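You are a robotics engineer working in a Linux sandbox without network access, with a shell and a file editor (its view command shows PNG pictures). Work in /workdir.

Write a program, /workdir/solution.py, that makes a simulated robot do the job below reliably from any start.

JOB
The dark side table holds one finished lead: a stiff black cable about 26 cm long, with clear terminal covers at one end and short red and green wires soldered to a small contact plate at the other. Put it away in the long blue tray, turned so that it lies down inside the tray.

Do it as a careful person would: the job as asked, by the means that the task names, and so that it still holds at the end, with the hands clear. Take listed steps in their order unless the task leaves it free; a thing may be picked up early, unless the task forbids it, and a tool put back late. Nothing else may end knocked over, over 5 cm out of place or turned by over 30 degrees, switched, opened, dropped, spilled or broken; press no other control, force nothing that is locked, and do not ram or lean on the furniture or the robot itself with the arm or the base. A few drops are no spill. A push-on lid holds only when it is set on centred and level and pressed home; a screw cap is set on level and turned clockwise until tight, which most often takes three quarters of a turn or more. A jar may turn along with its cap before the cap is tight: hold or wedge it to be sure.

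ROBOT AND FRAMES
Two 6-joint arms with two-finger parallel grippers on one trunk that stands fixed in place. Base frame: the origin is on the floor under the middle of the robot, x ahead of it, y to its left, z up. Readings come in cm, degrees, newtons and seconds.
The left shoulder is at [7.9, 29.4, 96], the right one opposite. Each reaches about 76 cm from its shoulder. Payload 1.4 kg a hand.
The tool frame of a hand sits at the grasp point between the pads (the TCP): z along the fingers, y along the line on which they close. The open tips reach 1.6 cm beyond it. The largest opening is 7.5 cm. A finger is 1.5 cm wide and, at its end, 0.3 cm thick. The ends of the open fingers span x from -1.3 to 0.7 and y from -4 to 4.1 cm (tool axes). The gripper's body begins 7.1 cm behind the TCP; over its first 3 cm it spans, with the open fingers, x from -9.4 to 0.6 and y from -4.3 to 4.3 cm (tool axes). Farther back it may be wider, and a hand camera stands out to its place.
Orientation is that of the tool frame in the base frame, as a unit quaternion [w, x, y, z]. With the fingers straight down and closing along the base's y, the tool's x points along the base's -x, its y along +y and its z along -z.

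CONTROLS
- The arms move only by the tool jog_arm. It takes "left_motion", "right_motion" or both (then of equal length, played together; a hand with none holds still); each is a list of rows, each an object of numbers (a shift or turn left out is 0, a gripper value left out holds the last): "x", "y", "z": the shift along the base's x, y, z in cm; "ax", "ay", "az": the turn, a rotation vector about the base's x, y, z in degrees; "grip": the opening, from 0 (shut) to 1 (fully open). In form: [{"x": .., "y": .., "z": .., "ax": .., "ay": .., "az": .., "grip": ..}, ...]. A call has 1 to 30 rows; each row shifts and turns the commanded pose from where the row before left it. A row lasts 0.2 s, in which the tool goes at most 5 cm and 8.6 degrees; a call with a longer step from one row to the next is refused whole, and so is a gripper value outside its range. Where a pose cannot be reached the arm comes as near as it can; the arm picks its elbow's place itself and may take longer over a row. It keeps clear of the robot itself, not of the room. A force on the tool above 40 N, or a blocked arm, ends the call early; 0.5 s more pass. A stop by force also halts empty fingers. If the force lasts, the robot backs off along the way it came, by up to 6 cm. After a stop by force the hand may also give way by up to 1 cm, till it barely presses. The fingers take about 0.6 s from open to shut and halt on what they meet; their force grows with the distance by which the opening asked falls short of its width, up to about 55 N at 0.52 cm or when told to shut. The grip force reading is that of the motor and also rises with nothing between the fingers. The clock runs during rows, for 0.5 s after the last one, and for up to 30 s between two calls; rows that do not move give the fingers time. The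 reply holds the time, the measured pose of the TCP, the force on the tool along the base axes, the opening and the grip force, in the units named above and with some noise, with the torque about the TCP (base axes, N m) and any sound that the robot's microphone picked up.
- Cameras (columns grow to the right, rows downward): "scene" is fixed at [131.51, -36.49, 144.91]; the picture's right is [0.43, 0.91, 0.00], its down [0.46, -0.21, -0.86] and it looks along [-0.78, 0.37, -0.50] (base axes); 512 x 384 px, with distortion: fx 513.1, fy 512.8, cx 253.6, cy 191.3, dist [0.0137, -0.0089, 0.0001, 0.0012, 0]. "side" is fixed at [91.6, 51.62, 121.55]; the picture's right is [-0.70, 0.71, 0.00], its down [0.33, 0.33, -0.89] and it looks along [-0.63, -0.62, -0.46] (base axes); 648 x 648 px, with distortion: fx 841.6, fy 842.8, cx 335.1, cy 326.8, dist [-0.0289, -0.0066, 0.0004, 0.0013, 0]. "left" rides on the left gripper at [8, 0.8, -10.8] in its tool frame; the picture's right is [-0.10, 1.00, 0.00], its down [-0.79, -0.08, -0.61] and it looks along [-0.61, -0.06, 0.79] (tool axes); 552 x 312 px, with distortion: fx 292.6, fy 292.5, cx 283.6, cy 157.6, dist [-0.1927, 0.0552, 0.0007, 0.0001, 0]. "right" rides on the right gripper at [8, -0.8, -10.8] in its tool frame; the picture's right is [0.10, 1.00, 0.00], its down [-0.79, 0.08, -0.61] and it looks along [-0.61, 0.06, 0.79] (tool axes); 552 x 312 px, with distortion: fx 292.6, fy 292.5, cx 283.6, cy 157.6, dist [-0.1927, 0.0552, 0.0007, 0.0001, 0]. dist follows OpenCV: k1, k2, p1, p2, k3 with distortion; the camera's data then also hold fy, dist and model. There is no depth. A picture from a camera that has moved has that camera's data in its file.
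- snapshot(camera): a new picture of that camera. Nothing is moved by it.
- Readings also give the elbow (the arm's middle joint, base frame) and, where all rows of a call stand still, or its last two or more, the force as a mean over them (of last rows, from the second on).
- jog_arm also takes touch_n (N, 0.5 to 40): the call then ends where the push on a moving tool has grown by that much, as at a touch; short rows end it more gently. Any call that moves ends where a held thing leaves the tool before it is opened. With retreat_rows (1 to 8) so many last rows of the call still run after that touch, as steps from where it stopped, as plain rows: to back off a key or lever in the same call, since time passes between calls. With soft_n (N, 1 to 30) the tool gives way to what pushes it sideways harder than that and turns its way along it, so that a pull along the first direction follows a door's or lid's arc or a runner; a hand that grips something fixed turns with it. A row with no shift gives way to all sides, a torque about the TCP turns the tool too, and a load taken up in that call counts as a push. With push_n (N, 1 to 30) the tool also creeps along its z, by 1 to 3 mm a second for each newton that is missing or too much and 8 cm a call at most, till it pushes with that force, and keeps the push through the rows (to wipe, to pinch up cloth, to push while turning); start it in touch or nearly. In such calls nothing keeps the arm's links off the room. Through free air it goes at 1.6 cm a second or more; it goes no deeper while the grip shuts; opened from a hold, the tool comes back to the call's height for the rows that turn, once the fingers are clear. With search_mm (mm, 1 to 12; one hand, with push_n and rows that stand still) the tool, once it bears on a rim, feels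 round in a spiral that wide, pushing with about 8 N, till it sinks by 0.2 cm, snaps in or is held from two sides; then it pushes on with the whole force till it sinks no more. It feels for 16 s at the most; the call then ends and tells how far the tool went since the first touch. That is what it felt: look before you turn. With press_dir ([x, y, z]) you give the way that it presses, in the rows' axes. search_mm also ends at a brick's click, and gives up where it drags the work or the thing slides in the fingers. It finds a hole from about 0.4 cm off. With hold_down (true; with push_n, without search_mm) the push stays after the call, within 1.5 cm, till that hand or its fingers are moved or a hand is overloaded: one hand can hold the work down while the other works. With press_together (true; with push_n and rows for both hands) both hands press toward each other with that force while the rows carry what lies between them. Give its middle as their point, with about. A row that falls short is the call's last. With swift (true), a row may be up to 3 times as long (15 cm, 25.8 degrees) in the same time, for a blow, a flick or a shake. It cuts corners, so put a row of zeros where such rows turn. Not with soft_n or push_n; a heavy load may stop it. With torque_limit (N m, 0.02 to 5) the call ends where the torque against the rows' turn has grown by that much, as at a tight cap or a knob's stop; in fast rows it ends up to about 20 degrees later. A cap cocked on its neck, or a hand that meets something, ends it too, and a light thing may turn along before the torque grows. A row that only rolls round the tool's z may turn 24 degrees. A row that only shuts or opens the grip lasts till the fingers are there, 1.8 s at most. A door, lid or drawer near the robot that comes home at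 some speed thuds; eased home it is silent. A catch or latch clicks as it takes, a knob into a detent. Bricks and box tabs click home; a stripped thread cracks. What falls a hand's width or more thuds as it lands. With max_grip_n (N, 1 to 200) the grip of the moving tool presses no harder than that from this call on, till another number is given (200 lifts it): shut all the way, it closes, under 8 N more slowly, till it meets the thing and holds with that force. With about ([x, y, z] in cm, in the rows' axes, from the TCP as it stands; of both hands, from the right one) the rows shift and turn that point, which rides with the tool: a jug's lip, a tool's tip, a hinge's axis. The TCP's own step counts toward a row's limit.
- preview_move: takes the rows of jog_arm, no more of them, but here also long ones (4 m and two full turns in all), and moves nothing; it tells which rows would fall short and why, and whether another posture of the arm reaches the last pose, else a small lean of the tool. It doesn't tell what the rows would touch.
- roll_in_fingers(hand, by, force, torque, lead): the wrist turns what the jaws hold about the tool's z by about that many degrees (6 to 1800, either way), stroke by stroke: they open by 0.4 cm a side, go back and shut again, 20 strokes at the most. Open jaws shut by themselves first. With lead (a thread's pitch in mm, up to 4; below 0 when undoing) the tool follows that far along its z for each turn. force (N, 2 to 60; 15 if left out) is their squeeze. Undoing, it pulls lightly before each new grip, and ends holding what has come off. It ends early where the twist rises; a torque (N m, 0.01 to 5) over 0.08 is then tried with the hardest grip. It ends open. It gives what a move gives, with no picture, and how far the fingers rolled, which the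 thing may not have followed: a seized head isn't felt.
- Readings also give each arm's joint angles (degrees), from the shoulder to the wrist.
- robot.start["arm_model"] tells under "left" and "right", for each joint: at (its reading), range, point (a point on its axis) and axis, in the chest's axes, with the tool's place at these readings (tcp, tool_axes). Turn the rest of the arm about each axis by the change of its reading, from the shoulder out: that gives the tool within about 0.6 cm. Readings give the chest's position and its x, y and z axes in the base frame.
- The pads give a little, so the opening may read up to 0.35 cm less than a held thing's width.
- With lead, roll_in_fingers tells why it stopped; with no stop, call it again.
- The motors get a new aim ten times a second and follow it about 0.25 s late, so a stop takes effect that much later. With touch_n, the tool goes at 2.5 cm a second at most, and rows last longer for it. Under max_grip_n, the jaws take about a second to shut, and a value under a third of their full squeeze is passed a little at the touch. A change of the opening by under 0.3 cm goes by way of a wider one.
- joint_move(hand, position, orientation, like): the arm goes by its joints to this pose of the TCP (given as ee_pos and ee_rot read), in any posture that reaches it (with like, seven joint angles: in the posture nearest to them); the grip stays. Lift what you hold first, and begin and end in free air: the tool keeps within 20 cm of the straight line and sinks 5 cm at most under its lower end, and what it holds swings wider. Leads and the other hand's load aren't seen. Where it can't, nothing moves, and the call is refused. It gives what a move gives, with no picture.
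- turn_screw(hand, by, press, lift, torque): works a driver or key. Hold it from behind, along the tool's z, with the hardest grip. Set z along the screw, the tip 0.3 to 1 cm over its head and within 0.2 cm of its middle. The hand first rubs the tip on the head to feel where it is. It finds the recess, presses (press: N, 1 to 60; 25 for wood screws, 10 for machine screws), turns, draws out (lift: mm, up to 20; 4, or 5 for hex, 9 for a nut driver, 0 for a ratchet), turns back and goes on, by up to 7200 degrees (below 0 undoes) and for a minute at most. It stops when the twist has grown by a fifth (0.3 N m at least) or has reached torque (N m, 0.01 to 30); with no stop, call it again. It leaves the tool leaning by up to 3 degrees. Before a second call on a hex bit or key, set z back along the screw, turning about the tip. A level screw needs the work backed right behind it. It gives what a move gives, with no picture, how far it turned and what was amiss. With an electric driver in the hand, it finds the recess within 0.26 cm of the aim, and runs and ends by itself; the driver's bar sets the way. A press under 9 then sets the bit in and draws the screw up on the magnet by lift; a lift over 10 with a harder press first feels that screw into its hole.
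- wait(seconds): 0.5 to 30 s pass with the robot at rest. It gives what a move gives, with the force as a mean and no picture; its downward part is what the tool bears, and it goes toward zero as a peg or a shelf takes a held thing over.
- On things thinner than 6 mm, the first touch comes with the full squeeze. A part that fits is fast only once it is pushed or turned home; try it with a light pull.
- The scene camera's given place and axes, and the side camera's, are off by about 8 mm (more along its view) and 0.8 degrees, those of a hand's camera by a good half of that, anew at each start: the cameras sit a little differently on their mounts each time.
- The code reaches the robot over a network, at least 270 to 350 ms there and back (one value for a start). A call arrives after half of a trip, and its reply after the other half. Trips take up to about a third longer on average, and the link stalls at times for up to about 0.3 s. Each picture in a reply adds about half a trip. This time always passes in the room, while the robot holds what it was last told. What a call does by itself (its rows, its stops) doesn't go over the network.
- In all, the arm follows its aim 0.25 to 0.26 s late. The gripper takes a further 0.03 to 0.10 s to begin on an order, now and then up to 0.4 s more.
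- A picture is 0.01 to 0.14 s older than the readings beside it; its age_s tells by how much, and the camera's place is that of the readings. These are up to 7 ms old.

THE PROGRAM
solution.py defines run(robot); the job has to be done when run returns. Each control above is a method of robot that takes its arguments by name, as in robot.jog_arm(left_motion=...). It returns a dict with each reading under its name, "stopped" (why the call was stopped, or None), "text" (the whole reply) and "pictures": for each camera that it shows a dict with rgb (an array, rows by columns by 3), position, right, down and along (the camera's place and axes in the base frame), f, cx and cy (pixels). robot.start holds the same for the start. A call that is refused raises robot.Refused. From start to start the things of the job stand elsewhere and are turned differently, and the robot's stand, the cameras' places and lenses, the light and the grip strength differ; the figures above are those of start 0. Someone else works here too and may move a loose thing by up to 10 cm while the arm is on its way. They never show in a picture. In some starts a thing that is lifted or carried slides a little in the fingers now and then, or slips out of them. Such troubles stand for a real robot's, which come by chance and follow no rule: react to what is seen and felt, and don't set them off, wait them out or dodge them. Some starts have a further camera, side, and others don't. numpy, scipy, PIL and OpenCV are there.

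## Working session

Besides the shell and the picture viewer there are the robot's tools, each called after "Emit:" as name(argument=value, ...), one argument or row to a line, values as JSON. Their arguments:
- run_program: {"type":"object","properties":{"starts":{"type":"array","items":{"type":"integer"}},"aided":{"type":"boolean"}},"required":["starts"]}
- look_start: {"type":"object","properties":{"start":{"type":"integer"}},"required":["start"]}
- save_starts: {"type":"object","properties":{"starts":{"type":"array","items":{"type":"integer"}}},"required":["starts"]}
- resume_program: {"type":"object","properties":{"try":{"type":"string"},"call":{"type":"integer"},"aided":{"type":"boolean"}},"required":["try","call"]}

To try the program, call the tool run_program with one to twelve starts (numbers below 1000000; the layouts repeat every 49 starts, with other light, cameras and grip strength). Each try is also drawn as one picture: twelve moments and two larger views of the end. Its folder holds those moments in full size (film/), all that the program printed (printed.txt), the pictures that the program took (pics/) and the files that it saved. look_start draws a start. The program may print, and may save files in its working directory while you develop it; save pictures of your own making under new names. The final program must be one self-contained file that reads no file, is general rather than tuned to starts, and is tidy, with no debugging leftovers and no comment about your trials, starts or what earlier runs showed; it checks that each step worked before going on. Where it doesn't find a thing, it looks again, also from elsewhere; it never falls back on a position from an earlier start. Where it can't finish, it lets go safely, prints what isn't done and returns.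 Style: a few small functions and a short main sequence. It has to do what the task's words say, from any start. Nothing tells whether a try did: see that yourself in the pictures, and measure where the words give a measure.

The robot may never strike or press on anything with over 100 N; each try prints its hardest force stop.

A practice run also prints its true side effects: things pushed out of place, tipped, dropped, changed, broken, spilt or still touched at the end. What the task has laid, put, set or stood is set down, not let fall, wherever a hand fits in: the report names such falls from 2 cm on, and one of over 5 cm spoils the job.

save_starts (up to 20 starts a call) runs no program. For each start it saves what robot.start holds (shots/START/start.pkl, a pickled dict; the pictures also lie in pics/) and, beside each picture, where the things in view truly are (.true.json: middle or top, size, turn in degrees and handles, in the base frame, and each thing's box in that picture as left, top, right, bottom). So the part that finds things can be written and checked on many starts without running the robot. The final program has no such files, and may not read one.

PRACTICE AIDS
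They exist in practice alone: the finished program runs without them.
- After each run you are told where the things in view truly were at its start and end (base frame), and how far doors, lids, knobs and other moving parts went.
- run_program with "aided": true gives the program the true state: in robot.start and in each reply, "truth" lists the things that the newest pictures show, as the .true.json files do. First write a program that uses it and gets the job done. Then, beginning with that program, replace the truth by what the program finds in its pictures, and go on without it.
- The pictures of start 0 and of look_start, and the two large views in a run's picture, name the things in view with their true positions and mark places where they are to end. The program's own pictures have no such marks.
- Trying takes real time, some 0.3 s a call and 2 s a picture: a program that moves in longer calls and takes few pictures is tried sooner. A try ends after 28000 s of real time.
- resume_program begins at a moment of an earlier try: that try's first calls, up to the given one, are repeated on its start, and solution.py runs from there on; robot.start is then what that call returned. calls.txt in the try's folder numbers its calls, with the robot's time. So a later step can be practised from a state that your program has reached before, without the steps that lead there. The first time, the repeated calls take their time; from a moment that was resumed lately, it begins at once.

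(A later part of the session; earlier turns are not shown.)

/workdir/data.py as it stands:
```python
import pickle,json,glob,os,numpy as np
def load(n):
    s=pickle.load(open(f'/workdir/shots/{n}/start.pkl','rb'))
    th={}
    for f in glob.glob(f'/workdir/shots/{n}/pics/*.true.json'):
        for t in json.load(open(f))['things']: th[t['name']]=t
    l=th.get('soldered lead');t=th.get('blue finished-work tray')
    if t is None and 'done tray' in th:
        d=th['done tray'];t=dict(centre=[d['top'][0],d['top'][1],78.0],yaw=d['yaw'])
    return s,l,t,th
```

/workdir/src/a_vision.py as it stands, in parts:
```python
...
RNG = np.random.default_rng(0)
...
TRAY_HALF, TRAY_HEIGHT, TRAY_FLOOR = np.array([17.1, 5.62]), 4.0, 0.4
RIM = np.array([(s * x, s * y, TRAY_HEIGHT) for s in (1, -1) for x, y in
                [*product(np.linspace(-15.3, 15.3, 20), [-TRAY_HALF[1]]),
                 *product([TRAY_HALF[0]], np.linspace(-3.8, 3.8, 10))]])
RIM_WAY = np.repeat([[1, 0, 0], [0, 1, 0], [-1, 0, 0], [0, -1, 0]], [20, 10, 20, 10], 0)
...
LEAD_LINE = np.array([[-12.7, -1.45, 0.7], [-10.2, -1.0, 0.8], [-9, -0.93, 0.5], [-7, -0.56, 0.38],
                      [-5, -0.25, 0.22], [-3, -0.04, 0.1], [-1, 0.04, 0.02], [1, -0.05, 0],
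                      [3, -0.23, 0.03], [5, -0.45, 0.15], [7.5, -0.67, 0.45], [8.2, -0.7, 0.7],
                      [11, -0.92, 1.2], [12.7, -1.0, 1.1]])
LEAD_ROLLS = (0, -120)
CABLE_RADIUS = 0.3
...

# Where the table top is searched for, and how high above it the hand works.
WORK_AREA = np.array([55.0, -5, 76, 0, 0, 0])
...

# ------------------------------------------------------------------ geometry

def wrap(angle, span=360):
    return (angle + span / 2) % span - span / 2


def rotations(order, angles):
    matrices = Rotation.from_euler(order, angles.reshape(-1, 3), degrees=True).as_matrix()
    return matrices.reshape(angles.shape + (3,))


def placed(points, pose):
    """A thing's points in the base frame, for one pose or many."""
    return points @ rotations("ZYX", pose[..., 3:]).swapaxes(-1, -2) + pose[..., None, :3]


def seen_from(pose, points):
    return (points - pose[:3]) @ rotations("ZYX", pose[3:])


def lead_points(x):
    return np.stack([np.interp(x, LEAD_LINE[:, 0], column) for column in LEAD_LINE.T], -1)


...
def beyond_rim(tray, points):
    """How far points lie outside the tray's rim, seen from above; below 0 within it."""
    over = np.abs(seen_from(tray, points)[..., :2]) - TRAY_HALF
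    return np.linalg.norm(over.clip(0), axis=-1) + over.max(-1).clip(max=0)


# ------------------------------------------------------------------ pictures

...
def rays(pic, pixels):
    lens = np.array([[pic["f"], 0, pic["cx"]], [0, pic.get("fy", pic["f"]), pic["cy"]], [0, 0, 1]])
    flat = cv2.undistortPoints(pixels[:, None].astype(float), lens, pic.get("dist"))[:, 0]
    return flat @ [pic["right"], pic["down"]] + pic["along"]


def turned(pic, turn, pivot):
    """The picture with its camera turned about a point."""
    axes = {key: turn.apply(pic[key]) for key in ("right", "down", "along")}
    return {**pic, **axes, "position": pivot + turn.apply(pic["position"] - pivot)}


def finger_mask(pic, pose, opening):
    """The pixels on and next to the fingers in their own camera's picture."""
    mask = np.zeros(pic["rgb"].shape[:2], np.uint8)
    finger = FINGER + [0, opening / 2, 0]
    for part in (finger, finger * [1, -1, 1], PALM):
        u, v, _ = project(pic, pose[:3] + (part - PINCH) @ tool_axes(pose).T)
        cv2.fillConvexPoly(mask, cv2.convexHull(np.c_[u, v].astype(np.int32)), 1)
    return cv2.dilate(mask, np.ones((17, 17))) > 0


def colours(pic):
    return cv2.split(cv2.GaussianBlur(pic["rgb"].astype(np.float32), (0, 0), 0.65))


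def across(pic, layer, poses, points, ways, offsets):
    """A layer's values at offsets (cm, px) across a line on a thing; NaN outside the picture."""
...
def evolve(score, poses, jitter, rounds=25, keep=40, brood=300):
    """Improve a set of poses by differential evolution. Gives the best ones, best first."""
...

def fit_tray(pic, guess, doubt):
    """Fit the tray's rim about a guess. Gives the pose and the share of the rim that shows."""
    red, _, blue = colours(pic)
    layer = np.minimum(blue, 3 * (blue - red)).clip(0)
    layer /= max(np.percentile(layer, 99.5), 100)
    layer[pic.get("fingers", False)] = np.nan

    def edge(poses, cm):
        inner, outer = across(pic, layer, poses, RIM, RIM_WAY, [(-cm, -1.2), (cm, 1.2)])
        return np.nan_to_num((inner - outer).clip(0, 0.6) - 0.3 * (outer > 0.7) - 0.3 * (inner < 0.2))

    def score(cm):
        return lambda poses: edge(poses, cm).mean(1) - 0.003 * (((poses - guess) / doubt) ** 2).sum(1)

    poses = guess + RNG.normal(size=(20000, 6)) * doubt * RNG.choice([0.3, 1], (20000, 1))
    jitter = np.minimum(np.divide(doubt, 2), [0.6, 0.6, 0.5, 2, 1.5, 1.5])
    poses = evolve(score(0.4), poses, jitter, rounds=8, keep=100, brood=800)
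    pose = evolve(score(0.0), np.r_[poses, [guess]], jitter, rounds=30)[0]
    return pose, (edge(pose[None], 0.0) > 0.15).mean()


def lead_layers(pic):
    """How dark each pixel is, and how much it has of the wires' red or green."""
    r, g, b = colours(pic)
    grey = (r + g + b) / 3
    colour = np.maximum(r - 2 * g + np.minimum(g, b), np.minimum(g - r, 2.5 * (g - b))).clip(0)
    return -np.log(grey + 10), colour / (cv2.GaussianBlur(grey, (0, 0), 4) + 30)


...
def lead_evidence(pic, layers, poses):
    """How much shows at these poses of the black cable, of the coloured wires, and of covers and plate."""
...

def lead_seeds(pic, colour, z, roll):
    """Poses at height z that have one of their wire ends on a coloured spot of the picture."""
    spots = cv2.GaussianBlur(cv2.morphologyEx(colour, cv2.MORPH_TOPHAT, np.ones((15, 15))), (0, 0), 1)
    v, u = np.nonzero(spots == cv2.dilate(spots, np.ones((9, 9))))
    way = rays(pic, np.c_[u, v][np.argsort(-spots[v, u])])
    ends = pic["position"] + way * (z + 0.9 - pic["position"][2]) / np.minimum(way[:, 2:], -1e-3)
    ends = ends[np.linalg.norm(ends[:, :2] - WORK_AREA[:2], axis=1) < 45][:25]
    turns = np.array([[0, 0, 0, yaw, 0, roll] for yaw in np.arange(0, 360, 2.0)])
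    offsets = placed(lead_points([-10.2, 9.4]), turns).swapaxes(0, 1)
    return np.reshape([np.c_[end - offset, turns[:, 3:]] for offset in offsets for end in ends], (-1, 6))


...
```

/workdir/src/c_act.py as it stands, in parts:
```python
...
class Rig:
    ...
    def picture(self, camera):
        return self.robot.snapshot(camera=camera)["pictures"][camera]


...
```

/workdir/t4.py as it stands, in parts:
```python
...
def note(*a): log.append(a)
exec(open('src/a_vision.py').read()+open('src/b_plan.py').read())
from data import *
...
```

```bash
cd /workdir; for n in 11 19 21; do echo == $n; grep -E "TRUTH|touch|hover|STOP|SOUND|shut|lead fit" runs/007_start$n/notes.txt | cut -c1-150; done
```

```text
== 11
   TRUTH 1 ([42.3, 4.5, 77.2], -107.0, 55) ([59.4, -9.0, 78.0], -126.0, 0)
lead fit [ 44.    4.7  76.  257.    1.5  -3.8] [0.96] [0.98]
lead fit [ 43.    4.6  76.6 260.1  -0.8  -6.2] [0.79] [0.92]
lead fit [ 43.7   5.6  76.5 262.4  -0.4  -0.8] [0.92] [0.]
lead fit [ 44.1   4.8  76.  257.4   3.3  13.8] [0.94] [0.89]
lead fit [ 43.1   4.6  76.8 259.8  -0.6  -9.8] [0.83] [0.94]
lead fit [ 43.6   5.6  76.5 262.1  -0.3  -5.4] [0.93] [0.]
lead fit [ 43.9   4.7  75.9 257.6   1.9  -2.5] [0.95] [0.97]
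lead fit [ 43.1   5.   76.3 260.7  -0.1 -18.4] [0.79] [0.94]
lead fit [ 43.7   5.8  76.2 263.4  -0.4 -15. ] [0.93] [0.]
lead fit [ 43.8   4.8  75.9 257.5   1.4  -6.9] [0.95] [0.96]
lead fit [ 43.1   5.   76.4 260.7  -0.1 -18.4] [0.79] [0.94]
lead fit [ 43.5   5.5  76.4 261.   -0.  -24.9] [0.77] [0.25]
hover shift [0.4 0.5 0.1 0.6 0.1 0. ]
touch 0.41 [43.4  3.4 76.8 76.2 24.1 -0.3]
shut 0.53 [43.9  3.5 76.8 76.2 24.4 -1.4]
   TRUTH 48 ([42.1, 3.9, 82.8], -105.0, 49) ([59.4, -9.0, 78.0], -126.0, 0)
   TRUTH 50 ([58.7, -7.6, 83.7], -130.0, 54) ([59.4, -9.0, 78.0], -126.0, 0)
touch [ 0.6  0.1 -0.5 -0.3  1.3 -0.3] 0.53
   TRUTH 59 ([59.7, -8.0, 77.9], -132.0, 58) ([59.5, -8.9, 78.0], -126.0, 0)
   TRUTH 63 ([59.6, -7.9, 77.6], -132.0, 54) ([59.5, -8.9, 78.0], -126.0, 0)
lead fit [ 60.7  -8.7  77.6 234.6   0.4   2.9] [0.97] [0.83]
== 19
   TRUTH 1 ([45.4, 5.2, 77.2], 48.0, 55) ([62.5, -10.9, 78.0], 61.0, 0)
lead fit [43.6  6.7 76.1 53.6 -0.6  4.8] [0.99] [0.9]
lead fit [ 43.6   9.5  75.7  51.8  -1.3 -15.8] [0.78] [0.95]
lead fit [ 45.4  12.1  75.3  49.4   0.9 -21.3] [0.9] [0.7]
hover shift [ 1.7  2.6 -0.3 -2.4 -2.2  0. ]
lead fit [43.6  6.4 75.7 53.2 -0.4  3.1] [0.99] [0.92]
lead fit [44.   8.8 76.3 51.  -0.2  9.5] [0.76] [0.97]
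lead fit [45.1 11.9 75.6 48.9  0.2  5.3] [0.88] [0.71]
hover shift [ 1.1  3.2 -0.7 -2.2 -0.3  0. ]
lead fit [43.7  6.3 75.6 53.  -0.4  1. ] [0.99] [0.91]
lead fit [44.   8.9 75.9 50.3 -0.4  1.2] [0.75] [0.96]
lead fit [44.9 11.7 75.6 49.1  0.2  5.7] [0.9] [0.71]
hover shift [ 0.9  2.7 -0.3 -1.  -0.5  0. ]
touch 1.98 [43.8 10.1 77.6 51.8 24.9  0.2]
shut 0.50 [44.  10.4 77.7 51.8 25.8  0.2]
   TRUTH 36 ([44.4, 5.4, 82.7], 53.0, 56) ([62.5, -10.9, 78.0], 61.0, 0)
   TRUTH 38 ([61.6, -11.8, 83.7], 65.0, 43) ([62.5, -10.9, 78.0], 61.0, 0)
touch [ 0.1  0.1 -1.6 -0.4  0.2 -0.2] 0.50
   TRUTH 48 ([61.8, -12.4, 78.9], 66.0, 44) ([62.5, -10.9, 78.0], 61.0, 0)
   TRUTH 52 ([59.5, -11.5, 77.7], 73.0, 57) ([62.5, -10.9, 78.0], 61.0, 0)
lead fit [ 60.6 -11.   77.6  64.8  -0.8 -97.2] [0.96] [0.2]
lead fit [ 81.8  -3.1  77.4 226.   -0.3  -6.7] [0.95] [0.17]
lead fit [  61.4  -12.4   77.1   69.7    0.8 -104.5] [0.99] [0.74]
lead fit [ 67.6 -13.1  77.6 421.2  -1.1 -90.7] [0.76] [0.]
lead fit [ 81.5  -3.5  77.5 225.   -0.2  -6. ] [0.95] [0.19]
lead fit [  61.7  -12.5   77.6   69.6   -0.2 -107.9] [0.99] [0.73]
lead fit [  61.3  -10.3   77.2   66.6    0.4 -124.1] [0.94] [0.1]
lead fit [ 82.2  -3.   77.4 225.4  -0.3  -2.8] [0.95] [0.17]
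lead fit [  61.2  -12.3   77.    69.6    0.6 -107.6] [0.99] [0.73]
lead fit [  61.6  -10.8   77.8   65.2   -0.4 -108.1] [0.92] [0.07]
lead fit [ 80.6  -4.3  77.4 225.6  -0.1  -7.4] [0.95] [0.23]
lead fit [  61.8  -12.5   77.6   69.9   -0.  -108.6] [0.99] [0.73]
lead fit [  76.3  -35.4   77.2  137.3   -1.3 -120.6] [0.77] [0.05]
lead fit [ 82.1  -3.9  76.7 226.    0.6  -5.5] [0.95] [0.2]
lead fit [  61.3  -12.4   77.1   69.8    0.9 -104.8] [0.99] [0.75]
lead fit [ 92.5 -21.   77.2 323.4   1.8  -3.2] [0.54] [0.25]
== 21
   TRUTH 1 ([49.9, 8.6, 77.2], -128.0, 55) ([61.0, -3.3, 78.0], -138.0, 0)
lead fit [ 48.3  10.9  76.4 235.9   0.2  -3.5] [0.94] [0.82]
lead fit [ 51.5   7.5  76.6 237.7   1.9   2.7] [0.97] [0.96]
lead fit [ 51.2   7.   76.6 239.   -1.4 -12.3] [0.82] [0.94]
lead fit [ 51.1   7.6  76.1 239.7  -0.3 -24.7] [0.95] [0.68]
hover shift [-0.   0.6 -0.6  1.8  1.1  0. ]
touch -0.46 [49.2  4.4 76.4 54.8 23.5 -0.3]
shut 0.46 [49.4  4.4 76.4 54.7 23.8 -0.9]
   TRUTH 24 ([49.6, 7.8, 82.4], -126.0, 52) ([61.0, -3.3, 78.0], -138.0, 0)
   TRUTH 26 ([59.5, -2.8, 83.6], -141.0, 57) ([61.0, -3.3, 78.0], -138.0, 0)
touch [ 0.1  0.4  0.5  0.1  0.7 -0. ] 0.46
   TRUTH 34 ([60.0, -3.0, 77.7], -142.0, 56) ([60.9, -3.3, 78.0], -138.0, 0)
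   TRUTH 38 ([60.0, -3.0, 77.6], -142.0, 55) ([60.9, -3.3, 78.0], -138.0, 0)
lead fit [ 61.   -4.3  76.6 224.1   0.3  -3.2] [0.98] [0.84]
```

View /workdir/runs/007_start19/film.png

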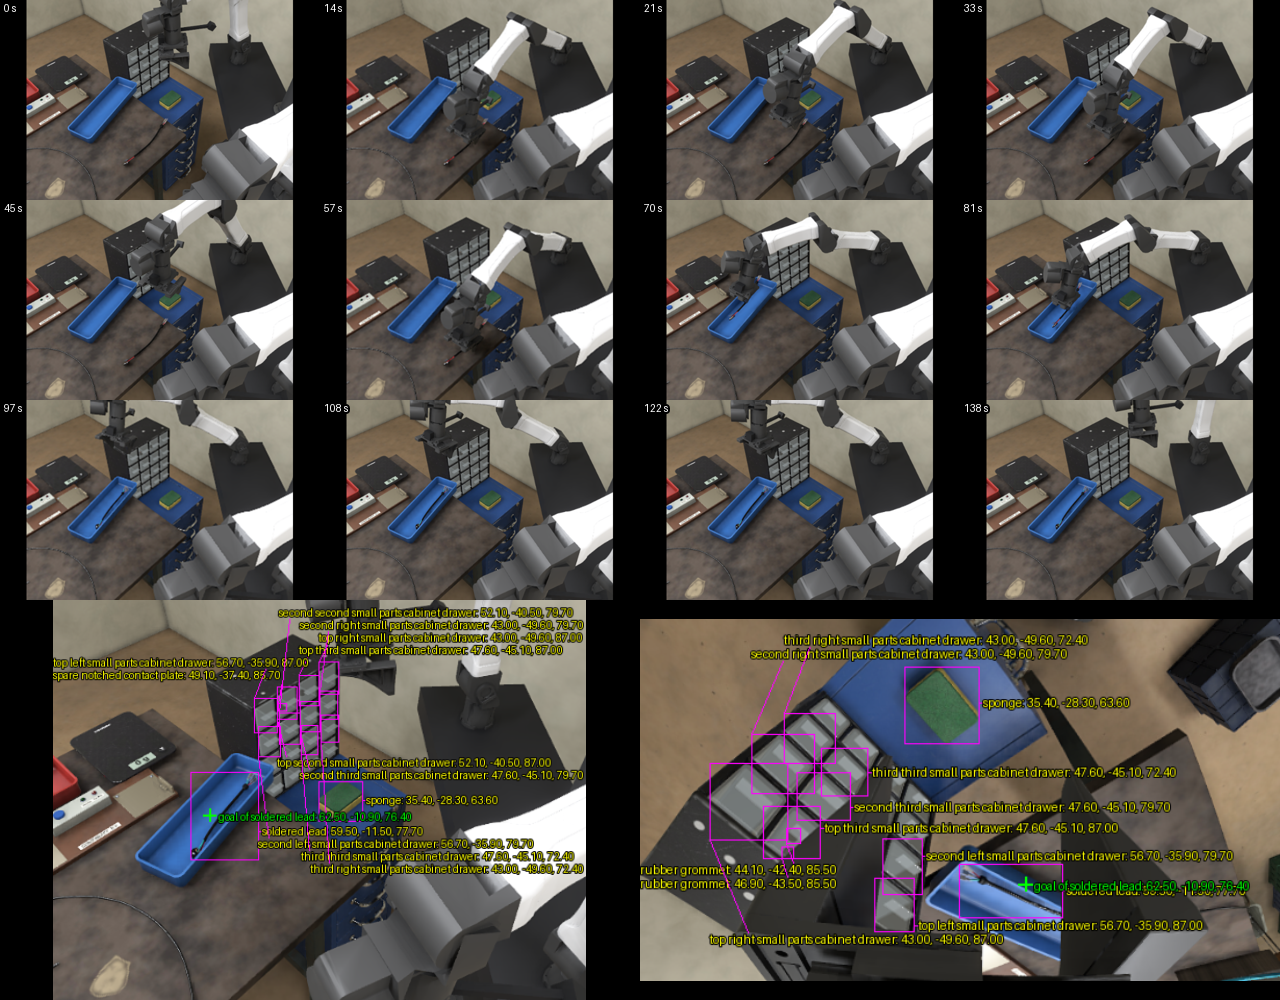

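```bash
cd /workdir && cat > logs.py <<'EOF'
import pickle,glob,numpy as np
from scipy.spatial.transform import Rotation as R
np.set_printoptions(precision=1,suppress=True,linewidth=200)
q=lambda w:R.from_quat([w[1],w[2],w[3],w[0]])
def events(run):
    """(index, camera, pic, last reading, lead truth, tray truth) for each snapshot"""
    L=pickle.load(open(f'/workdir/runs/{run}/log.pkl','rb'))
    rd=None;lead=tray=None;out=[];n=0;last=None
    for e in L:
        if e[0]=='note':
            last=e[1];continue
        n+=1
        if e[0]=='start': rd=e[2];n-=1;continue
        if e[0]!='snapshot': rd=e[2];continue
        th={t['name']:t for t in e[2].get('truth',[])}
        lead=th.get('soldered lead',lead);tray=th.get('blue finished-work tray',tray)
        cam=e[1]['camera'];out.append((n,cam,e[2]['pictures'][cam],rd,lead,tray))
    return out
def allruns(pat='00[567]'):
    return sorted((p.split('/')[-2] for p in glob.glob(f'/workdir/runs/{pat}_start*/log.pkl')),key=lambda r:(r[:3],int(r.split('start')[1])))
EOF
python3 - <<'EOF'
import sys;sys.path.insert(0,'/workdir')
from logs import *
for run in allruns():
    line=run[4:]+': '
    for n,cam,pic,rd,lead,tray in events(run):
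        if rd is None or cam!='scene':continue
        for h in('left','right'):
            if 0.2<rd[h+'_opening']<1:
                Rr=q(rd[h+'_ee_rot']);p=np.array(rd[h+'_ee_pos'])+Rr.apply([.2,0,1.3])
                line+=f"{h[0]}{Rr.inv().apply(np.array(lead['centre'])-p)} dz{lead['centre'][2]-p[2]:.1f} | "
    print(line)
EOF
```

```text
start1: r[ 3.2 -2.2 -0.8] dz0.1 | r[ 3.1 -2.4 -1. ] dz0.3 | 
start3: l[ 0.5  1.8 -0.9] dz0.6 | r[-0.8  1.6 -1. ] dz1.1 | r[-0.8  1.4 -0.9] dz0.8 | r[-0.7  1.3 -1.1] dz0.7 | r[-1.   1.6 -1.1] dz1.0 | 
start2: r[ 1.3 -2.1 -0.8] dz0.5 | r[ 1.4 -1.5 -0.9] dz0.5 | r[ 1.4 -1.8 -1. ] dz0.7 | 
start4: r[-4.1  1.7  1. ] dz0.8 | r[-4.3  1.8  0.7] dz0.7 | r[-4.2  1.7  0.6] dz0.8 | 
start5: l[ 1.4 -1.4 -1.3] dz0.9 | l[ 1.2 -1.  -1.2] dz0.8 | r[-2.4 -1.7  0.6] dz0.4 | r[-2.7 -1.3  0.4] dz1.0 | r[-2.6 -1.3  0.4] dz1.1 | 
start6: r[-0.8  0.3  0. ] dz0.2 | r[ 0.2  1.1 -0.4] dz0.2 | r[ 0.3  0.9 -0.3] dz0.1 | r[ 0.3  0.8 -0.4] dz0.2 | 
start7: r[-0.4 -1.8 -0.2] dz0.4 | r[-0.2 -1.  -0.4] dz0.6 | r[-0.3 -1.  -0.5] dz0.7 | 
start8: r[ 1.2  1.7 -1.3] dz1.0 | r[ 1.1  1.5 -1.4] dz1.1 | r[ 1.1  1.5 -1.4] dz1.2 | 
start9: l[ 0.7 -1.  -1. ] dz0.7 | l[ 0.4 -0.8 -1. ] dz1.1 | l[ 0.4 -0.8 -1. ] dz1.1 | 
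start10: r[ 0.7  0.7 -0.8] dz0.6 | r[ 0.6  1.1 -1. ] dz0.8 | r[ 0.6  1.1 -1. ] dz0.8 | 
start11: r[-0.8  1.1 -0.2] dz0.5 | r[-1.3  1.3 -0.1] dz0.5 | r[-1.1  1.   0. ] dz0.2 | 
start12: r[ 0.7 -1.1 -1.2] dz1.1 | r[ 0.6 -1.1 -1.5] dz1.5 | r[ 0.6 -1.3 -1.3] dz1.3 | 
start13: r[-3.1  1.5  1.1] dz0.2 | r[-3.2  1.6  0.8] dz0.1 | r[-3.3  1.6  0.7] dz0.5 | 
start14: r[-0.4  0.3  0.2] dz-0.1 | r[-0.5  1.1 -0.2] dz0.1 | r[-0.3  0.9 -0.2] dz0.1 | 
start15: r[0.  0.1 0.2] dz-0.2 | r[ 0.1  1.1 -0.3] dz0.0 | r[ 0.4  0.9 -0.1] dz-0.1 | 
start16: l[ 2.3 -1.4 -0.8] dz0.6 | l[ 1.9 -1.6 -1.2] dz1.1 | r[-2.  -1.7  0.9] dz0.1 | r[-2.2 -1.1  0.7] dz0.8 | r[-2.2 -1.1  0.8] dz0.7 | 
start17: r[ 3.2 -2.  -1.3] dz0.7 | r[ 2.9 -1.7 -1.8] dz1.6 | r[ 3.  -1.9 -1.7] dz1.6 | 
start18: r[-0.1  0.9  0. ] dz0.0 | r[-0.6  1.1  0.1] dz0.1 | r[-0.7  1.1  0.1] dz0.2 | r[-0.5  1.   0.2] dz0.1 | 
start19: r[ 3.1 -3.4 -0.7] dz-0.6 | r[ 3.  -1.3 -0.6] dz-0.3 | r[ 2.9 -1.5 -0.6] dz-0.2 | 
start20: r[-1.5  1.3  0.2] dz0.3 | r[-1.4  1.4 -0.1] dz0.5 | r[-1.4  1.5 -0.1] dz0.5 | 
start21: r[-3.7  1.5  0.8] dz0.6 | r[-3.8  1.6  0.5] dz0.9 | r[-3.7  1.6  0.6] dz0.8 | 
start22: r[ 0.7 -1.7 -0.8] dz0.7 | r[ 0.3 -1.3 -0.9] dz0.9 | r[ 0.4 -1.5 -0.9] dz0.9 | 
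```

```bash
cd /workdir && cp -r src src_v2 && python3 - <<'EOF'
s=open('src/a_vision.py').read()
head=s[:s.index("# Where the table top")]
mid='''# The table top's middle, and how high above it the hands work.
TABLE = np.array([55.0, -5, 76, 0, 0, 0])
HOVER_HEIGHTS, CARRY_HEIGHT, CLEAR_HEIGHT, LOOK_HEIGHT = (7.5, 3.5), 5.8, 12.0, 21.0
UP = np.array([0, 0, 1.0, 0, 0, 0])
FLAT = np.array([1, 1, 0, 1, 0, 0])


'''
geo=s[s.index("# ------------------------------------------------------------------ geometry"):s.index("# ------------------------------------------------------------------ pictures")]
geo=geo.rstrip()+'''


def resting(leads, tray):
    """These poses at the height and pitch at which the table, the tray's floor or its rim bears the lead."""
    x, slopes = np.linspace(-12.5, 12.5, 26), np.linspace(-0.4, 0.4, 21)
    out = beyond_rim(tray, placed(lead_points(x), leads * [1, 1, 1, 1, 0, 1]))
    ground = np.interp(out, [-1.0, -0.7, 0.2, 0.5], [TRAY_FLOOR, TRAY_HEIGHT, TRAY_HEIGHT, 0])
    heights = np.array([(ground - slope * x).max(1) for slope in slopes])
    return np.c_[leads[:, :2], tray[2] + CABLE_RADIUS + heights.min(0), leads[:, 3],
                 -np.degrees(slopes[heights.argmin(0)]), leads[:, 5]]


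def lies_in_tray(lead, tray):
    points = placed(LEAD_LINE, lead)
    return beyond_rim(tray, points).max() < 0 and points[:, 2].max() < tray[2] + TRAY_HEIGHT - 0.6


'''
pics=s[s.index("# ------------------------------------------------------------------ pictures"):s.index("def turned(")]
pics+='''def anchored(pic, seen, tray):
    """The camera's place and axes, corrected so that the tray seen in the picture stands at this pose."""
    turn = rotations("ZYX", tray[3:]) @ rotations("ZYX", seen[3:]).T
    axes = {key: turn @ pic[key] for key in ("right", "down", "along")}
    return {**axes, "position": tray[:3] + turn @ (pic["position"] - seen[:3])}


'''
pics+=s[s.index("def finger_mask("):s.index("def fit_tray(")]
fits='''def tray_layer(pic):
    """How much each pixel has of the tray's blue; NaN on the fingers."""
    red, _, blue = colours(pic)
    layer = np.minimum(blue, 3 * (blue - red)).clip(0)
    layer /= max(np.percentile(layer, 99.5), 100)
    layer[pic.get("fingers", False)] = np.nan
    return layer


def rim_evidence(pic, layer, poses, slack):
    inner, outer = across(pic, layer, poses, RIM, RIM_WAY, [(-slack, -1.2), (slack, 1.2)])
    return np.nan_to_num((inner - outer).clip(0, 0.6) - 0.3 * (outer > 0.7) - 0.3 * (inner < 0.2))


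def fit_tray(pics, guess, doubt):
    """The tray's pose, sought about a guess, or None if too little of its rim shows."""
    layers = [tray_layer(pic) for pic in pics]

    def edges(poses, slack=0.0):
        return np.array([rim_evidence(pic, layer, poses, slack) for pic, layer in zip(pics, layers)])

    def score(slack):
        return lambda poses: edges(poses, slack).mean((0, 2)) - 0.003 * (((poses - guess) / doubt) ** 2).sum(1)

    poses = guess + RNG.normal(size=(20000, 6)) * doubt * RNG.choice([0.3, 1], (20000, 1))
    jitter = np.minimum(np.divide(doubt, 2), [0.6, 0.6, 0.5, 2, 1.5, 1.5])
    poses = evolve(score(0.4), poses, jitter, rounds=8, keep=100, brood=800)
    pose = evolve(score(0.0), np.r_[poses, [guess]], jitter, rounds=30)[0]
    share = (edges(pose[None]) > 0.15).any(0).mean()
    note("tray fit", len(pics), pose, share, edges(np.array([pose, guess])).mean((0, 2)) * 100)  # DEV
    return pose if share > 0.25 else None


'''
fits+=s[s.index("def lead_layers("):s.index("def lead_seeds(")]
fits+='''def lead_seeds(pic, tray, roll):
    """Resting poses that have one of their wire ends on a coloured spot of the picture."""
    spots = cv2.morphologyEx(lead_layers(pic)[1], cv2.MORPH_TOPHAT, np.ones((15, 15)))
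    spots = cv2.GaussianBlur(spots, (0, 0), 1)
    v, u = np.nonzero(spots == cv2.dilate(spots, np.ones((9, 9))))
    way = rays(pic, np.c_[u, v][np.argsort(-spots[v, u])])
    low, high = (pic["position"] + way * (tray[2] + z - pic["position"][2]) / np.minimum(way[:, 2:], -1e-3)
                 for z in (1.2, TRAY_HEIGHT + 1.2))
    ends = np.r_[low[np.linalg.norm((low - TABLE[:3])[:, :2], axis=1) < 45][:20], high[beyond_rim(tray, high) < 9][:6]]
    turns = np.array([[0, 0, 0, yaw, 0, roll] for yaw in np.arange(0, 360, 2.5)])
    offsets = placed(lead_points([-10.2, 9.4]), turns).swapaxes(0, 1)
    seeds = [np.c_[end - offset, turns[:, 3:]] for offset in offsets for end in ends]
    return resting(np.reshape(seeds, (-1, 6)), tray)


def fit_lead(pics, groups, oddness):
    """The best pose that grows from these groups of seeds, and how much shows there of cable and wires."""
    layers = [lead_layers(pic) for pic in pics]

    def evidence(poses):
        return np.array([lead_evidence(pic, both, poses) for pic, both in zip(pics, layers)]).T

    def score(poses):
        return ([1, 0.8, 0.3] @ evidence(poses)).mean(1) - 0.02 * oddness(poses)

    poses = np.array([evolve(score, seeds, [0.5, 0.5, 0.2, 2, 0.7, 8])[0] for seeds in groups])
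    pose = poses[np.argmax(score(poses))]
    note("lead fit", pose, (evidence(pose[None])[0].T * 100).round().tolist())  # DEV
    return pose, *evidence(pose[None])[0, :2].max(1)


def find_lead(pics, tray):
    """The lead's pose, wherever it has come to rest, or None."""
    def oddness(poses):
        level = poses * [1, 1, 0, 1, 0, 1] + (tray[2] + CABLE_RADIUS) * UP
        gaps = (poses - [level, resting(poses, tray)]) / [1, 1, 0.8, 1, 2, 1]
        return (gaps ** 2).sum(2).min(0) + (((poses[:, 5:] - LEAD_ROLLS) / 25) ** 2).min(1)

    groups = [lead_seeds(pic, tray, roll) for pic in pics for roll in LEAD_ROLLS]
    groups = [seeds for seeds in groups if len(seeds)]
    if not groups:
        return None
    pose, cable, wires = fit_lead(pics, groups, oddness)
    return pose if cable > 0.5 and wires > 0.4 else None


def follow_lead(pics, guess, doubt):
    """The lead's pose near a guess, and how much shows of cable and wires. The doubt is in the guess's axes."""
    def oddness(poses):
        return ((np.c_[seen_from(guess * FLAT, poses[:, :3] * [1, 1, 0])[:, :2], (poses - guess)[:, 2:]] / doubt) ** 2).sum(1)

    steps = RNG.normal(size=(15000, 6)) * doubt
    steps[:, :3] = placed(steps[:, :3], guess * [0, 0, 0, 1, 0, 0])
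    return fit_lead(pics, [guess + steps], oddness)


'''
open('src/a_vision.py','w').write(head+mid+geo+pics+fits)
EOF
cat > vis.py <<'EOF'
import numpy as np
np.set_printoptions(precision=1,suppress=True,linewidth=200)
NOTES=[]
def note(*a): NOTES.append(a)
exec(open('/workdir/src/a_vision.py').read())
def true_tray(t): return np.array([*t['centre'][:2],76,t['yaw'],0,0.])
def true_lead(l):
    y=np.radians(l['yaw']+5)
    return np.array([l['centre'][0]-1.2*np.sin(y),l['centre'][1]+1.2*np.cos(y),l['centre'][2]-0.9,l['yaw']+5,0,0.])
WIDE=[14,14,1.2,60,.8,.8]
EOF
cat > t5.py <<'EOF'
from vis import *
from data import load
import sys,time,pickle
out={}
for n in range(int(sys.argv[1]),60,2):
    s,l,t,_=load(n);T=true_tray(t);L=true_lead(l)
    P=s['pictures'];t0=time.time()
    a=fit_tray([P['scene']],TABLE,WIDE);tray=a*FLAT+76*UP
    b=fit_tray([P['side']],tray,[2,2,1.5,1.5,1,1]);sh=NOTES[-1][3]
    pics=[{**P['scene'],**anchored(P['scene'],a,tray)}]
    l1=find_lead(pics,tray);e1=NOTES[-1][2];t1=time.time()
    if b is not None: pics.append({**P['side'],**anchored(P['side'],b,tray)})
    l2=find_lead(pics,tray);e2=NOTES[-1][2]
    rel=lambda x:None if x is None else np.r_[(x-L)[:3]-(tray-T)[:3],wrap(x[3]-L[3]),x[4:]]
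    out[n]=(a,b,l1,l2,T,L)
    print(n,'scene',(a-T)[:3],'side',None if b is None else (b-T)[:3],round(sh,2),'L1',rel(l1),'L2',rel(l2),e2,f'{t1-t0:.0f} {time.time()-t1:.0f}',flush=True)
pickle.dump(out,open(f't5_{sys.argv[1]}.pkl','wb'))
EOF
export OMP_NUM_THREADS=1 OPENBLAS_NUM_THREADS=1; (python3 t5.py 0 > t5_0.txt 2>&1 & python3 t5.py 1 > t5_1.txt 2>&1; wait); sort -n t5_0.txt t5_1.txt | sed 's/\.0,/,/g; s/\.0\]/]/g; s/  */ /g' | cut -c1-200
```

```text
0 scene [-1.6 -0.5 0.3] side [-0.1 -0.2 0.1] 1.0 L1 [-0.2 -0.2 -0.1 -3.5 0.3 11.6] L2 [ -0.1 -0.3 -0.1 -3.2 1. -10.6] [[98, 78, 74], [92, 99, 76]] 3 4
1 scene [-1.4 0. 0.2] side [ 0.6 -1. -0.3] 1.0 L1 [-0.3 0.1 -0.2 -0.6 -0.9 -3. ] L2 [ 0.2 0. -0. 0. -0.1 -12.6] [[98, 87, 88], [95, 88, 16]] 3 4
2 scene [ 1.7 -0.5 0.3] side [0.9 0.3 0.9] 1.0 L1 [-0. -0.1 -0.5 -0.7 0.8 10.1] L2 [ -0.3 0.3 0.1 0.8 -0.1 -10.4] [[89, 83, 67], [97, 70, 46]] 3 4
3 scene [0.2 0.1 0.9] side [-1.5 -0.2 -0.6] 1.0 L1 [-0.5 -0.4 -0.8 -1.8 -0.5 0.9] L2 [-0.1 0.1 -0.2 0.7 1.9 -1.9] [[84, 69, 60], [96, 96, 76]] 3 4
4 scene [-1. 0.5 -1.1] side [0.7 0.2 1.1] 0.98 L1 [-0.2 -0.2 -0.4 -1.8 1.6 2.8] L2 [-0.2 -0.4 0. -1.5 1.5 0.1] [[95, 83, 72], [90, 98, 73]] 3 4
5 scene [ 0.6 0.8 -0.3] side [ 0.3 -0.1 -0.7] 1.0 L1 [-0.2 0.4 -0.1 0.3 -0.6 0.9] L2 [-0.1 0.2 -0.1 0.3 -0.7 -8.2] [[92, 87, 59], [91, 71, 87]] 3 5
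6 scene [-0. 0.9 0.5] side [-0.2 -0.5 -0.2] 1.0 L1 [-1. -0.5 0. 3.6 2. -1.8] L2 [-0.8 -0.2 0.3 1.7 2.1 10.6] [[92, 90, 30], [93, 84, 75]] 3 4
7 scene [ 0.1 -0.4 -0.8] side [ 0.3 -0.4 -0.5] 1.0 L1 [ 0.1 0. 0. -0.1 0.1 -7.6] L2 [-0.2 0.1 0.1 0.8 0.3 -3.9] [[99, 86, 67], [97, 76, 83]] 3 5
8 scene [-1.8 -0.6 -0.4] side [-0.5 -0.4 -0.1] 1.0 L1 [-0.9 -0.1 0. 1.4 1.5 0.3] L2 [-0.5 -0.4 0.2 0.6 2.1 -5.8] [[98, 67, 38], [87, 90, 71]] 3 4
9 scene [-0.4 0.2 -1.3] side [-0. 0.1 -0.7] 1.0 L1 [-0. 0.1 -0.2 -0. -0.4 -4.6] L2 [-0.4 0.2 -0. 1.1 0.2 -4.2] [[95, 88, 62], [93, 69, 88]] 3 4
10 scene [-0.7 -0. -1. ] side [ 0.5 -0.4 -1.4] 0.93 L1 [-0.5 -0.2 -0.2 -1.7 1.4 -4.6] L2 [-0.1 -0.2 -0.1 -1.5 0. -5.8] [[99, 77, 35], [98, 93, 11]] 3 4
11 scene [ 0.5 0.4 -0.6] side [-0.8 -0.4 -0.5] 1.0 L1 [-0.2 -0.2 -0.2 -0.8 0.4 -5.6] L2 [-0.1 -0.4 -0.1 -0.8 0.9 2.2] [[95, 98, 78], [100, 99, 79]] 3 4
12 scene [-1.4 0.7 -1.7] side [ 0. 0.6 -0.1] 0.97 L1 [ 0.2 -0.1 0.2 -0.9 1. -14.9] L2 [-0.4 -0. -0.4 -0.4 -0.1 -6.3] [[97, 77, 56], [98, 86, 51]] 3 4
13 scene [-0.4 1.2 -0.4] side [-0.4 -0.1 -1.5] 0.98 L1 [ 0.1 -0.2 -0. 0.9 -0.7 9.7] L2 [ 0. 0.1 -0.3 0.3 0.1 13.6] [[72, 76, 73], [99, 81, 91]] 3 4
14 scene [ 1.5 -0.4 -0.6] side [ 0.2 -0.3 -0.6] 1.0 L1 [-0.7 -0.2 -0.2 -0.5 2. 14.1] L2 [-0.5 -0.3 -0.1 1.7 2. -2.8] [[92, 87, 39], [96, 94, 71]] 3 4
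15 scene [1.7 1.8 1.1] side [-0.9 0. -1.2] 1.0 L1 [-0.4 -1.1 -0.2 0.3 3.3 6.3] L2 [ 0.1 -0.6 0.6 0.1 2.4 12.4] [[90, 69, 38], [99, 93, 76]] 3 4
16 scene [-0.7 0.9 -1. ] side [-1.3 -0.3 0. ] 1.0 L1 [ 0.3 -0.2 0.1 -1. -0.6 -6.7] L2 [ 0.2 0.1 -0.2 -0.4 0.1 -5.1] [[83, 67, 53], [98, 81, 87]] 3 4
17 scene [ 0.2 -0.4 0.1] side [-0.8 0.3 -0.9] 1.0 L1 [ 0.1 0.1 0.1 -1.4 0.2 -10.8] L2 [-0.2 0.1 -0.1 -1.5 -0. -5. ] [[96, 82, 65], [99, 91, 88]] 3 4
18 scene [ 0.6 -0.4 0.2] side [-0.1 -0.5 -0.1] 1.0 L1 [-0.5 -0.2 -0.3 -2.7 0.9 9.4] L2 [ 0.3 -0.5 0.1 -1.5 1.7 10.6] [[98, 86, 50], [96, 97, 73]] 3 5
19 scene [-0.5 0.8 -0.3] side [-0.5 0.2 -0.4] 1.0 L1 [-0.4 -0.1 -0.2 0.8 -0.5 3.6] L2 [-0.3 0. -0.1 0.3 -0.1 1.8] [[99, 89, 79], [99, 90, 91]] 3 5
20 scene [-1.5 0.6 -0.3] side [-0.2 0.2 0.1] 1.0 L1 [-0.7 0. -0.1 -0.2 3.1 9.2] L2 [-0.7 -0.1 -0.1 0.8 2.9 5.3] [[93, 87, 67], [98, 97, 94]] 3 4
21 scene [-2.3 2.9 0.1] side [-0.6 0.4 -0.7] 1.0 L1 [ 0.2 -0.6 0.2 -0.7 0.1 1.7] L2 [-0.1 -0.3 -0.3 -0.8 -0. 9.4] [[95, 80, 81], [99, 98, 79]] 3 6
22 scene [1.1 0.6 0.5] side [ 0.7 -0.3 0.6] 1.0 L1 [ 0.3 0.5 -0.1 -1.6 -0.6 -12.3] L2 [ 0.4 0.5 0.1 -1.1 0.2 -9.8] [[85, 85, 83], [96, 87, 79]] 3 5
23 scene [-1.5 -0.3 0.2] side [ 0. -0. -0.3] 1.0 L1 [-0. -0.5 -0. -0.1 0.2 -2.2] L2 [-0.4 -0.4 -0.1 -0.9 1.6 -2.5] [[96, 82, 21], [86, 98, 85]] 4 5
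24 scene [-0.6 0.6 0.1] side [ 0.1 0.5 -0.4] 1.0 L1 [-0.6 -0.4 -0.1 -2.2 1.6 21. ] L2 [ 0.2 -0.4 0.3 -1.2 1.3 16.4] [[98, 76, -15], [60, 72, 70]] 3 4
25 scene [-0.1 -0.3 -1.5] side [-1.4 -0.2 -1.2] 1.0 L1 [ 1.7 -0.8 3.3 -5.1 -10.5 -9.1] L2 [ 0.2 0.1 0.2 -0.1 -0.4 -1.2] [[94, 86, 88], [8, 66, 80]] 3 5
26 scene [0.2 0.7 0.2] side [ 0.4 0.6 -0. ] 1.0 L1 [-0.2 0.2 -0.5 2.6 -1.3 6.2] L2 [ 0.2 0.1 -0.1 2.4 -1.1 -7.6] [[71, 75, 70], [98, 83, 74]] 3 5
27 scene [ 0.5 0.1 -1.3] side [-1. -1.2 -0.6] 0.98 L1 [ 0.9 -0.3 0. -1.1 -0.7 -12.9] L2 [ -0.5 0. -0.5 0.2 -0.6 -19.9] [[90, 59, 22], [98, 82, 91]] 4 6
28 scene [-0.9 0.8 -2. ] side [-0. 0.2 0.5] 1.0 L1 [ 0.4 -0. 0.2 -1.2 0.5 -9.2] L2 [ 0.3 0.1 0.2 -1.7 0.2 -2.7] [[96, 87, 73], [77, 81, 12]] 3 4
29 scene [-0.3 1.8 -1. ] side [ 1.6 0.3 -0.4] 0.98 L1 [ 0. 0.1 -0. -0.4 -0.3 -11.1] L2 [ 0.1 0.1 0. -0.3 -0. -12.3] [[90, 83, 96], [97, 95, 78]] 3 4
30 scene [-0.6 0.4 -0.2] side [ 0.5 0.3 -1.3] 1.0 L1 [-0. 0.3 -0.2 -1.5 -0.6 -6.2] L2 [ 0.2 0.5 0.2 -2.1 -1.2 -11.4] [[79, 72, 72], [95, 73, 43]] 3 5
31 scene [ 0.6 -0.6 -0.2] side [-1.1 -0.3 -1.1] 1.0 L1 [-0.4 -0.5 -0.2 -0.4 2.2 9.2] L2 [ 0.1 -0.3 0.4 -0.5 2.6 8. ] [[93, 86, 65], [94, 98, 50]] 3 5
32 scene [ 0.2 -1.1 2.7] side [-0.6 0.5 -0.5] 1.0 L1 [-0.6 0. -0.7 -0. 0.6 -1.1] L2 [ 0.1 0.7 0.4 -0.5 0. -7.6] [[84, 92, 54], [97, 73, 23]] 3 5
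33 scene [-0.3 0. -0.3] side [-1.2 0.5 -0.4] 1.0 L1 [-0.4 -0.6 -0.3 0.4 2.3 18.3] L2 [-0.1 -0.3 -0. -0.7 0.8 3.9] [[95, 92, 48], [99, 92, 90]] 4 5
34 scene [0.9 0.2 1.3] side [-1. 0.8 -0.3] 1.0 L1 [-0.3 0. 0. 0.2 -0.8 -2.6] L2 [ -0.2 -0.1 -0.1 -0.1 -0.8 -10.8] [[93, 91, 41], [96, 92, 89]] 3 5
35 scene [-0.9 0.8 0.3] side [-0.4 0.3 -0. ] 1.0 L1 [-1. 0.1 -0.1 0.6 1.7 13.4] L2 [ -1. 0.2 -0.4 0.7 0.2 -11.7] [[94, 86, 32], [98, 78, 54]] 3 5
36 scene [-3.1 -0.2 -0.1] side [ 1. -0.3 -0.5] 0.85 L1 [-0.7 0.3 -0.1 1.2 2.1 -1.5] L2 [-0.6 0.3 -0.2 0.8 2.1 3.2] [[94, 76, 81], [98, 83, 98]] 3 4
37 scene [ 0.4 0.4 -0.5] side [-0.2 0.5 0.5] 1.0 L1 [-0.4 0.3 -0.2 1.5 0.9 20.7] L2 [-0.2 -0.1 0.6 0.5 3.2 7.8] [[92, 68, 86], [87, 96, 73]] 3 5
38 scene [1. 0.4 0.3] side [ 0.5 -0.2 0.4] 0.9 L1 [-0.8 0.2 -0.4 4. 0.9 18.2] L2 [ 0.3 -0.2 0.5 0.7 2. 4.4] [[93, 67, 69], [96, 94, 45]] 3 5
39 scene [ 0.1 0.6 -0.3] side [ 0.9 -0.1 -0.2] 1.0 L1 [ 1.8 -0.5 1.7 10.2 10.2 -10.3] L2 [ 0.3 0.1 0. -0.1 -0.3 -14.2] [[90, 84, 76], [98, 87, 79]] 3 4
40 scene [-0.4 -0.8 -0. ] side [-0.4 0. -0.7] 1.0 L1 [ 0.1 0.2 -0. -0.5 -0. -6.5] L2 [-0.2 0.3 0.3 0.6 -0. 1.2] [[94, 89, 77], [82, 71, 62]] 3 4
41 scene [-1.4 -0.3 -2.2] side [-0.3 -0.4 0.1] 0.95 L1 [-0.5 -0.3 -0.3 -1.2 1.1 5.4] L2 [-0.4 -0.3 -0.2 0. 0.9 0.7] [[98, 94, 64], [94, 98, 88]] 3 4
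42 scene [-0.9 -1.3 2.2] side [ 0.2 -1.4 -0.5] 0.97 L1 [-0.6 0.2 -0.5 2.1 -1.1 -1. ] L2 [ -0.1 -0.2 -0. -0.7 0.7 -11.5] [[80, 69, 63], [93, 98, 38]] 2 4
43 scene [ 0.1 -0.3 -1. ] side [-0.9 0.4 -0.9] 1.0 L1 [ 0.2 0.2 -0.3 -0.5 -2.2 7.4] L2 [ 0.1 0.3 -0.4 -0.4 0.2 -4.9] [[70, 74, 40], [100, 90, 76]] 3 4
44 scene [-0.8 -1. -0.2] side [-0.5 1.2 -0.7] 1.0 L1 [ 0.1 0.1 -0.1 -1.1 -0.9 -7.4] L2 [ 0.3 0.1 0. -1.3 0.9 -19.5] [[82, 89, 89], [96, 69, 86]] 3 4
45 scene [-1.3 -0.7 0.6] side [-0.6 0.3 -1. ] 1.0 L1 [-0.6 0.2 -0. 0.7 0.1 1. ] L2 [-0.6 0.1 -0.1 0.5 0.5 -4.6] [[97, 91, 59], [94, 95, 74]] 2 5
46 scene [ 0.1 -0.3 -1.3] side [-0.2 0.4 1. ] 0.9 L1 [-0.2 -0. -0.2 0.5 -0.2 -9.2] L2 [ 0.2 -0. 0. 0.4 0. -14.7] [[83, 79, 82], [98, 92, 30]] 3 5
47 scene [-0.6 0.6 -0.7] side [-0.8 0.9 0.2] 1.0 L1 [-0.4 -0.4 0.1 0.1 1.9 6.1] L2 [ 0.1 -0.3 0.2 1.8 1.5 3.8] [[98, 83, 36], [99, 78, 63]] 3 4
48 scene [-0.5 0.5 0.1] side [ 0.1 -1.1 -1.1] 1.0 L1 [ 0.5 0.1 0.2 -1.1 0.7 -12.9] L2 [-0.4 0.1 -0.1 0.1 0.1 -4.1] [[97, 85, 55], [73, 93, 15]] 3 4
49 scene [-0.2 -0.2 -0.9] side [ 1.2 -0.4 -0.1] 1.0 L1 [-0.2 -0.2 -0.1 -1.7 1.9 4.3] L2 [ -0.1 0. -0.1 -1.6 1.4 -15.9] [[98, 91, 56], [91, 97, 61]] 3 4
50 scene [-0.7 -0. -1. ] side [ 0.2 0.4 -0.7] 1.0 L1 [ 0.1 0.3 -0. -0.5 -0.2 -0.4] L2 [ 0.4 0.2 0.1 -0.7 0. -10.2] [[98, 84, 82], [96, 77, 24]] 3 4
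51 scene [-0.8 0.8 0.8] side [-0.9 -0. -0.5] 1.0 L1 [-0.7 -0.2 -0.4 -0.8 -2. -8.3] L2 [ 0. -0.1 -0.1 -1.4 -0.7 -8.2] [[96, 82, 81], [99, 83, 76]] 2 4
52 scene [-1.2 -1.4 0.9] side [-0.4 -1. -0.4] 1.0 L1 [ 0.1 0.3 -0.2 -0.5 0.3 -8.6] L2 [ 0.3 0.4 0.2 -2.1 -1.4 -2.4] [[90, 69, 41], [96, 43, 81]] 3 4
53 scene [-0.6 0.3 -1.1] side [ 0.3 -0.9 -0.1] 1.0 L1 [-0.1 -0.5 -0.1 0.4 0.1 3.5] L2 [-0. -0.5 0.1 -0.7 2.2 -2.8] [[93, 85, 81], [97, 91, 61]] 3 4
54 scene [ 0.3 0.6 -0. ] side [-0.3 0.5 -0.1] 1.0 L1 [-0.2 0.2 -0.1 -0.1 -0.5 4.2] L2 [ 0.1 0. -0. -0.5 -0.2 -8.4] [[93, 91, 60], [95, 88, 39]] 3 4
55 scene [-0.5 0.2 -0.8] side [-0.1 0.2 -0.5] 1.0 L1 [-0.7 -0.1 -0.1 2.3 3.6 -5.2] L2 [-0.6 -0. 0.5 1. 2.5 8. ] [[93, 81, 5], [97, 94, 43]] 2 4
56 scene [ 0. 0.4 -1.4] side [ 0.8 0.5 -0.5] 1.0 L1 [-0. 0. -0.2 -0.2 -0.9 -0.6] L2 [-0.3 0. -0.2 0.9 -0.5 -9.1] [[97, 78, 74], [98, 78, 85]] 3 4
57 scene [-1.4 0.7 -0.2] side [-0.5 -0.2 -0.3] 1.0 L1 [-0.3 -0.4 -0.2 -0.3 3.1 8. ] L2 [-0.4 -0.6 -0.1 -0.2 2. 14.3] [[92, 84, 62], [99, 96, -16]] 3 5
58 scene [ 2. -0.5 -0.6] side [-1.6 0.1 -0.5] 1.0 L1 [ 0.1 -0.1 -0.6 0.2 0.1 10.3] L2 [-0.1 0.2 -0.2 0.2 0.2 -6.7] [[94, 94, 74], [98, 97, 70]] 3 4
59 scene [-0.3 -0.8 -1. ] side [ 0.3 0.8 -0.5] 0.67 L1 [-0.7 -0.7 -0.2 -1.5 1. -3.3] L2 [ -0.3 -0.4 0. 0. 0.7 -14.6] [[96, 95, 80], [99, 76, 95]] 2 4
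```

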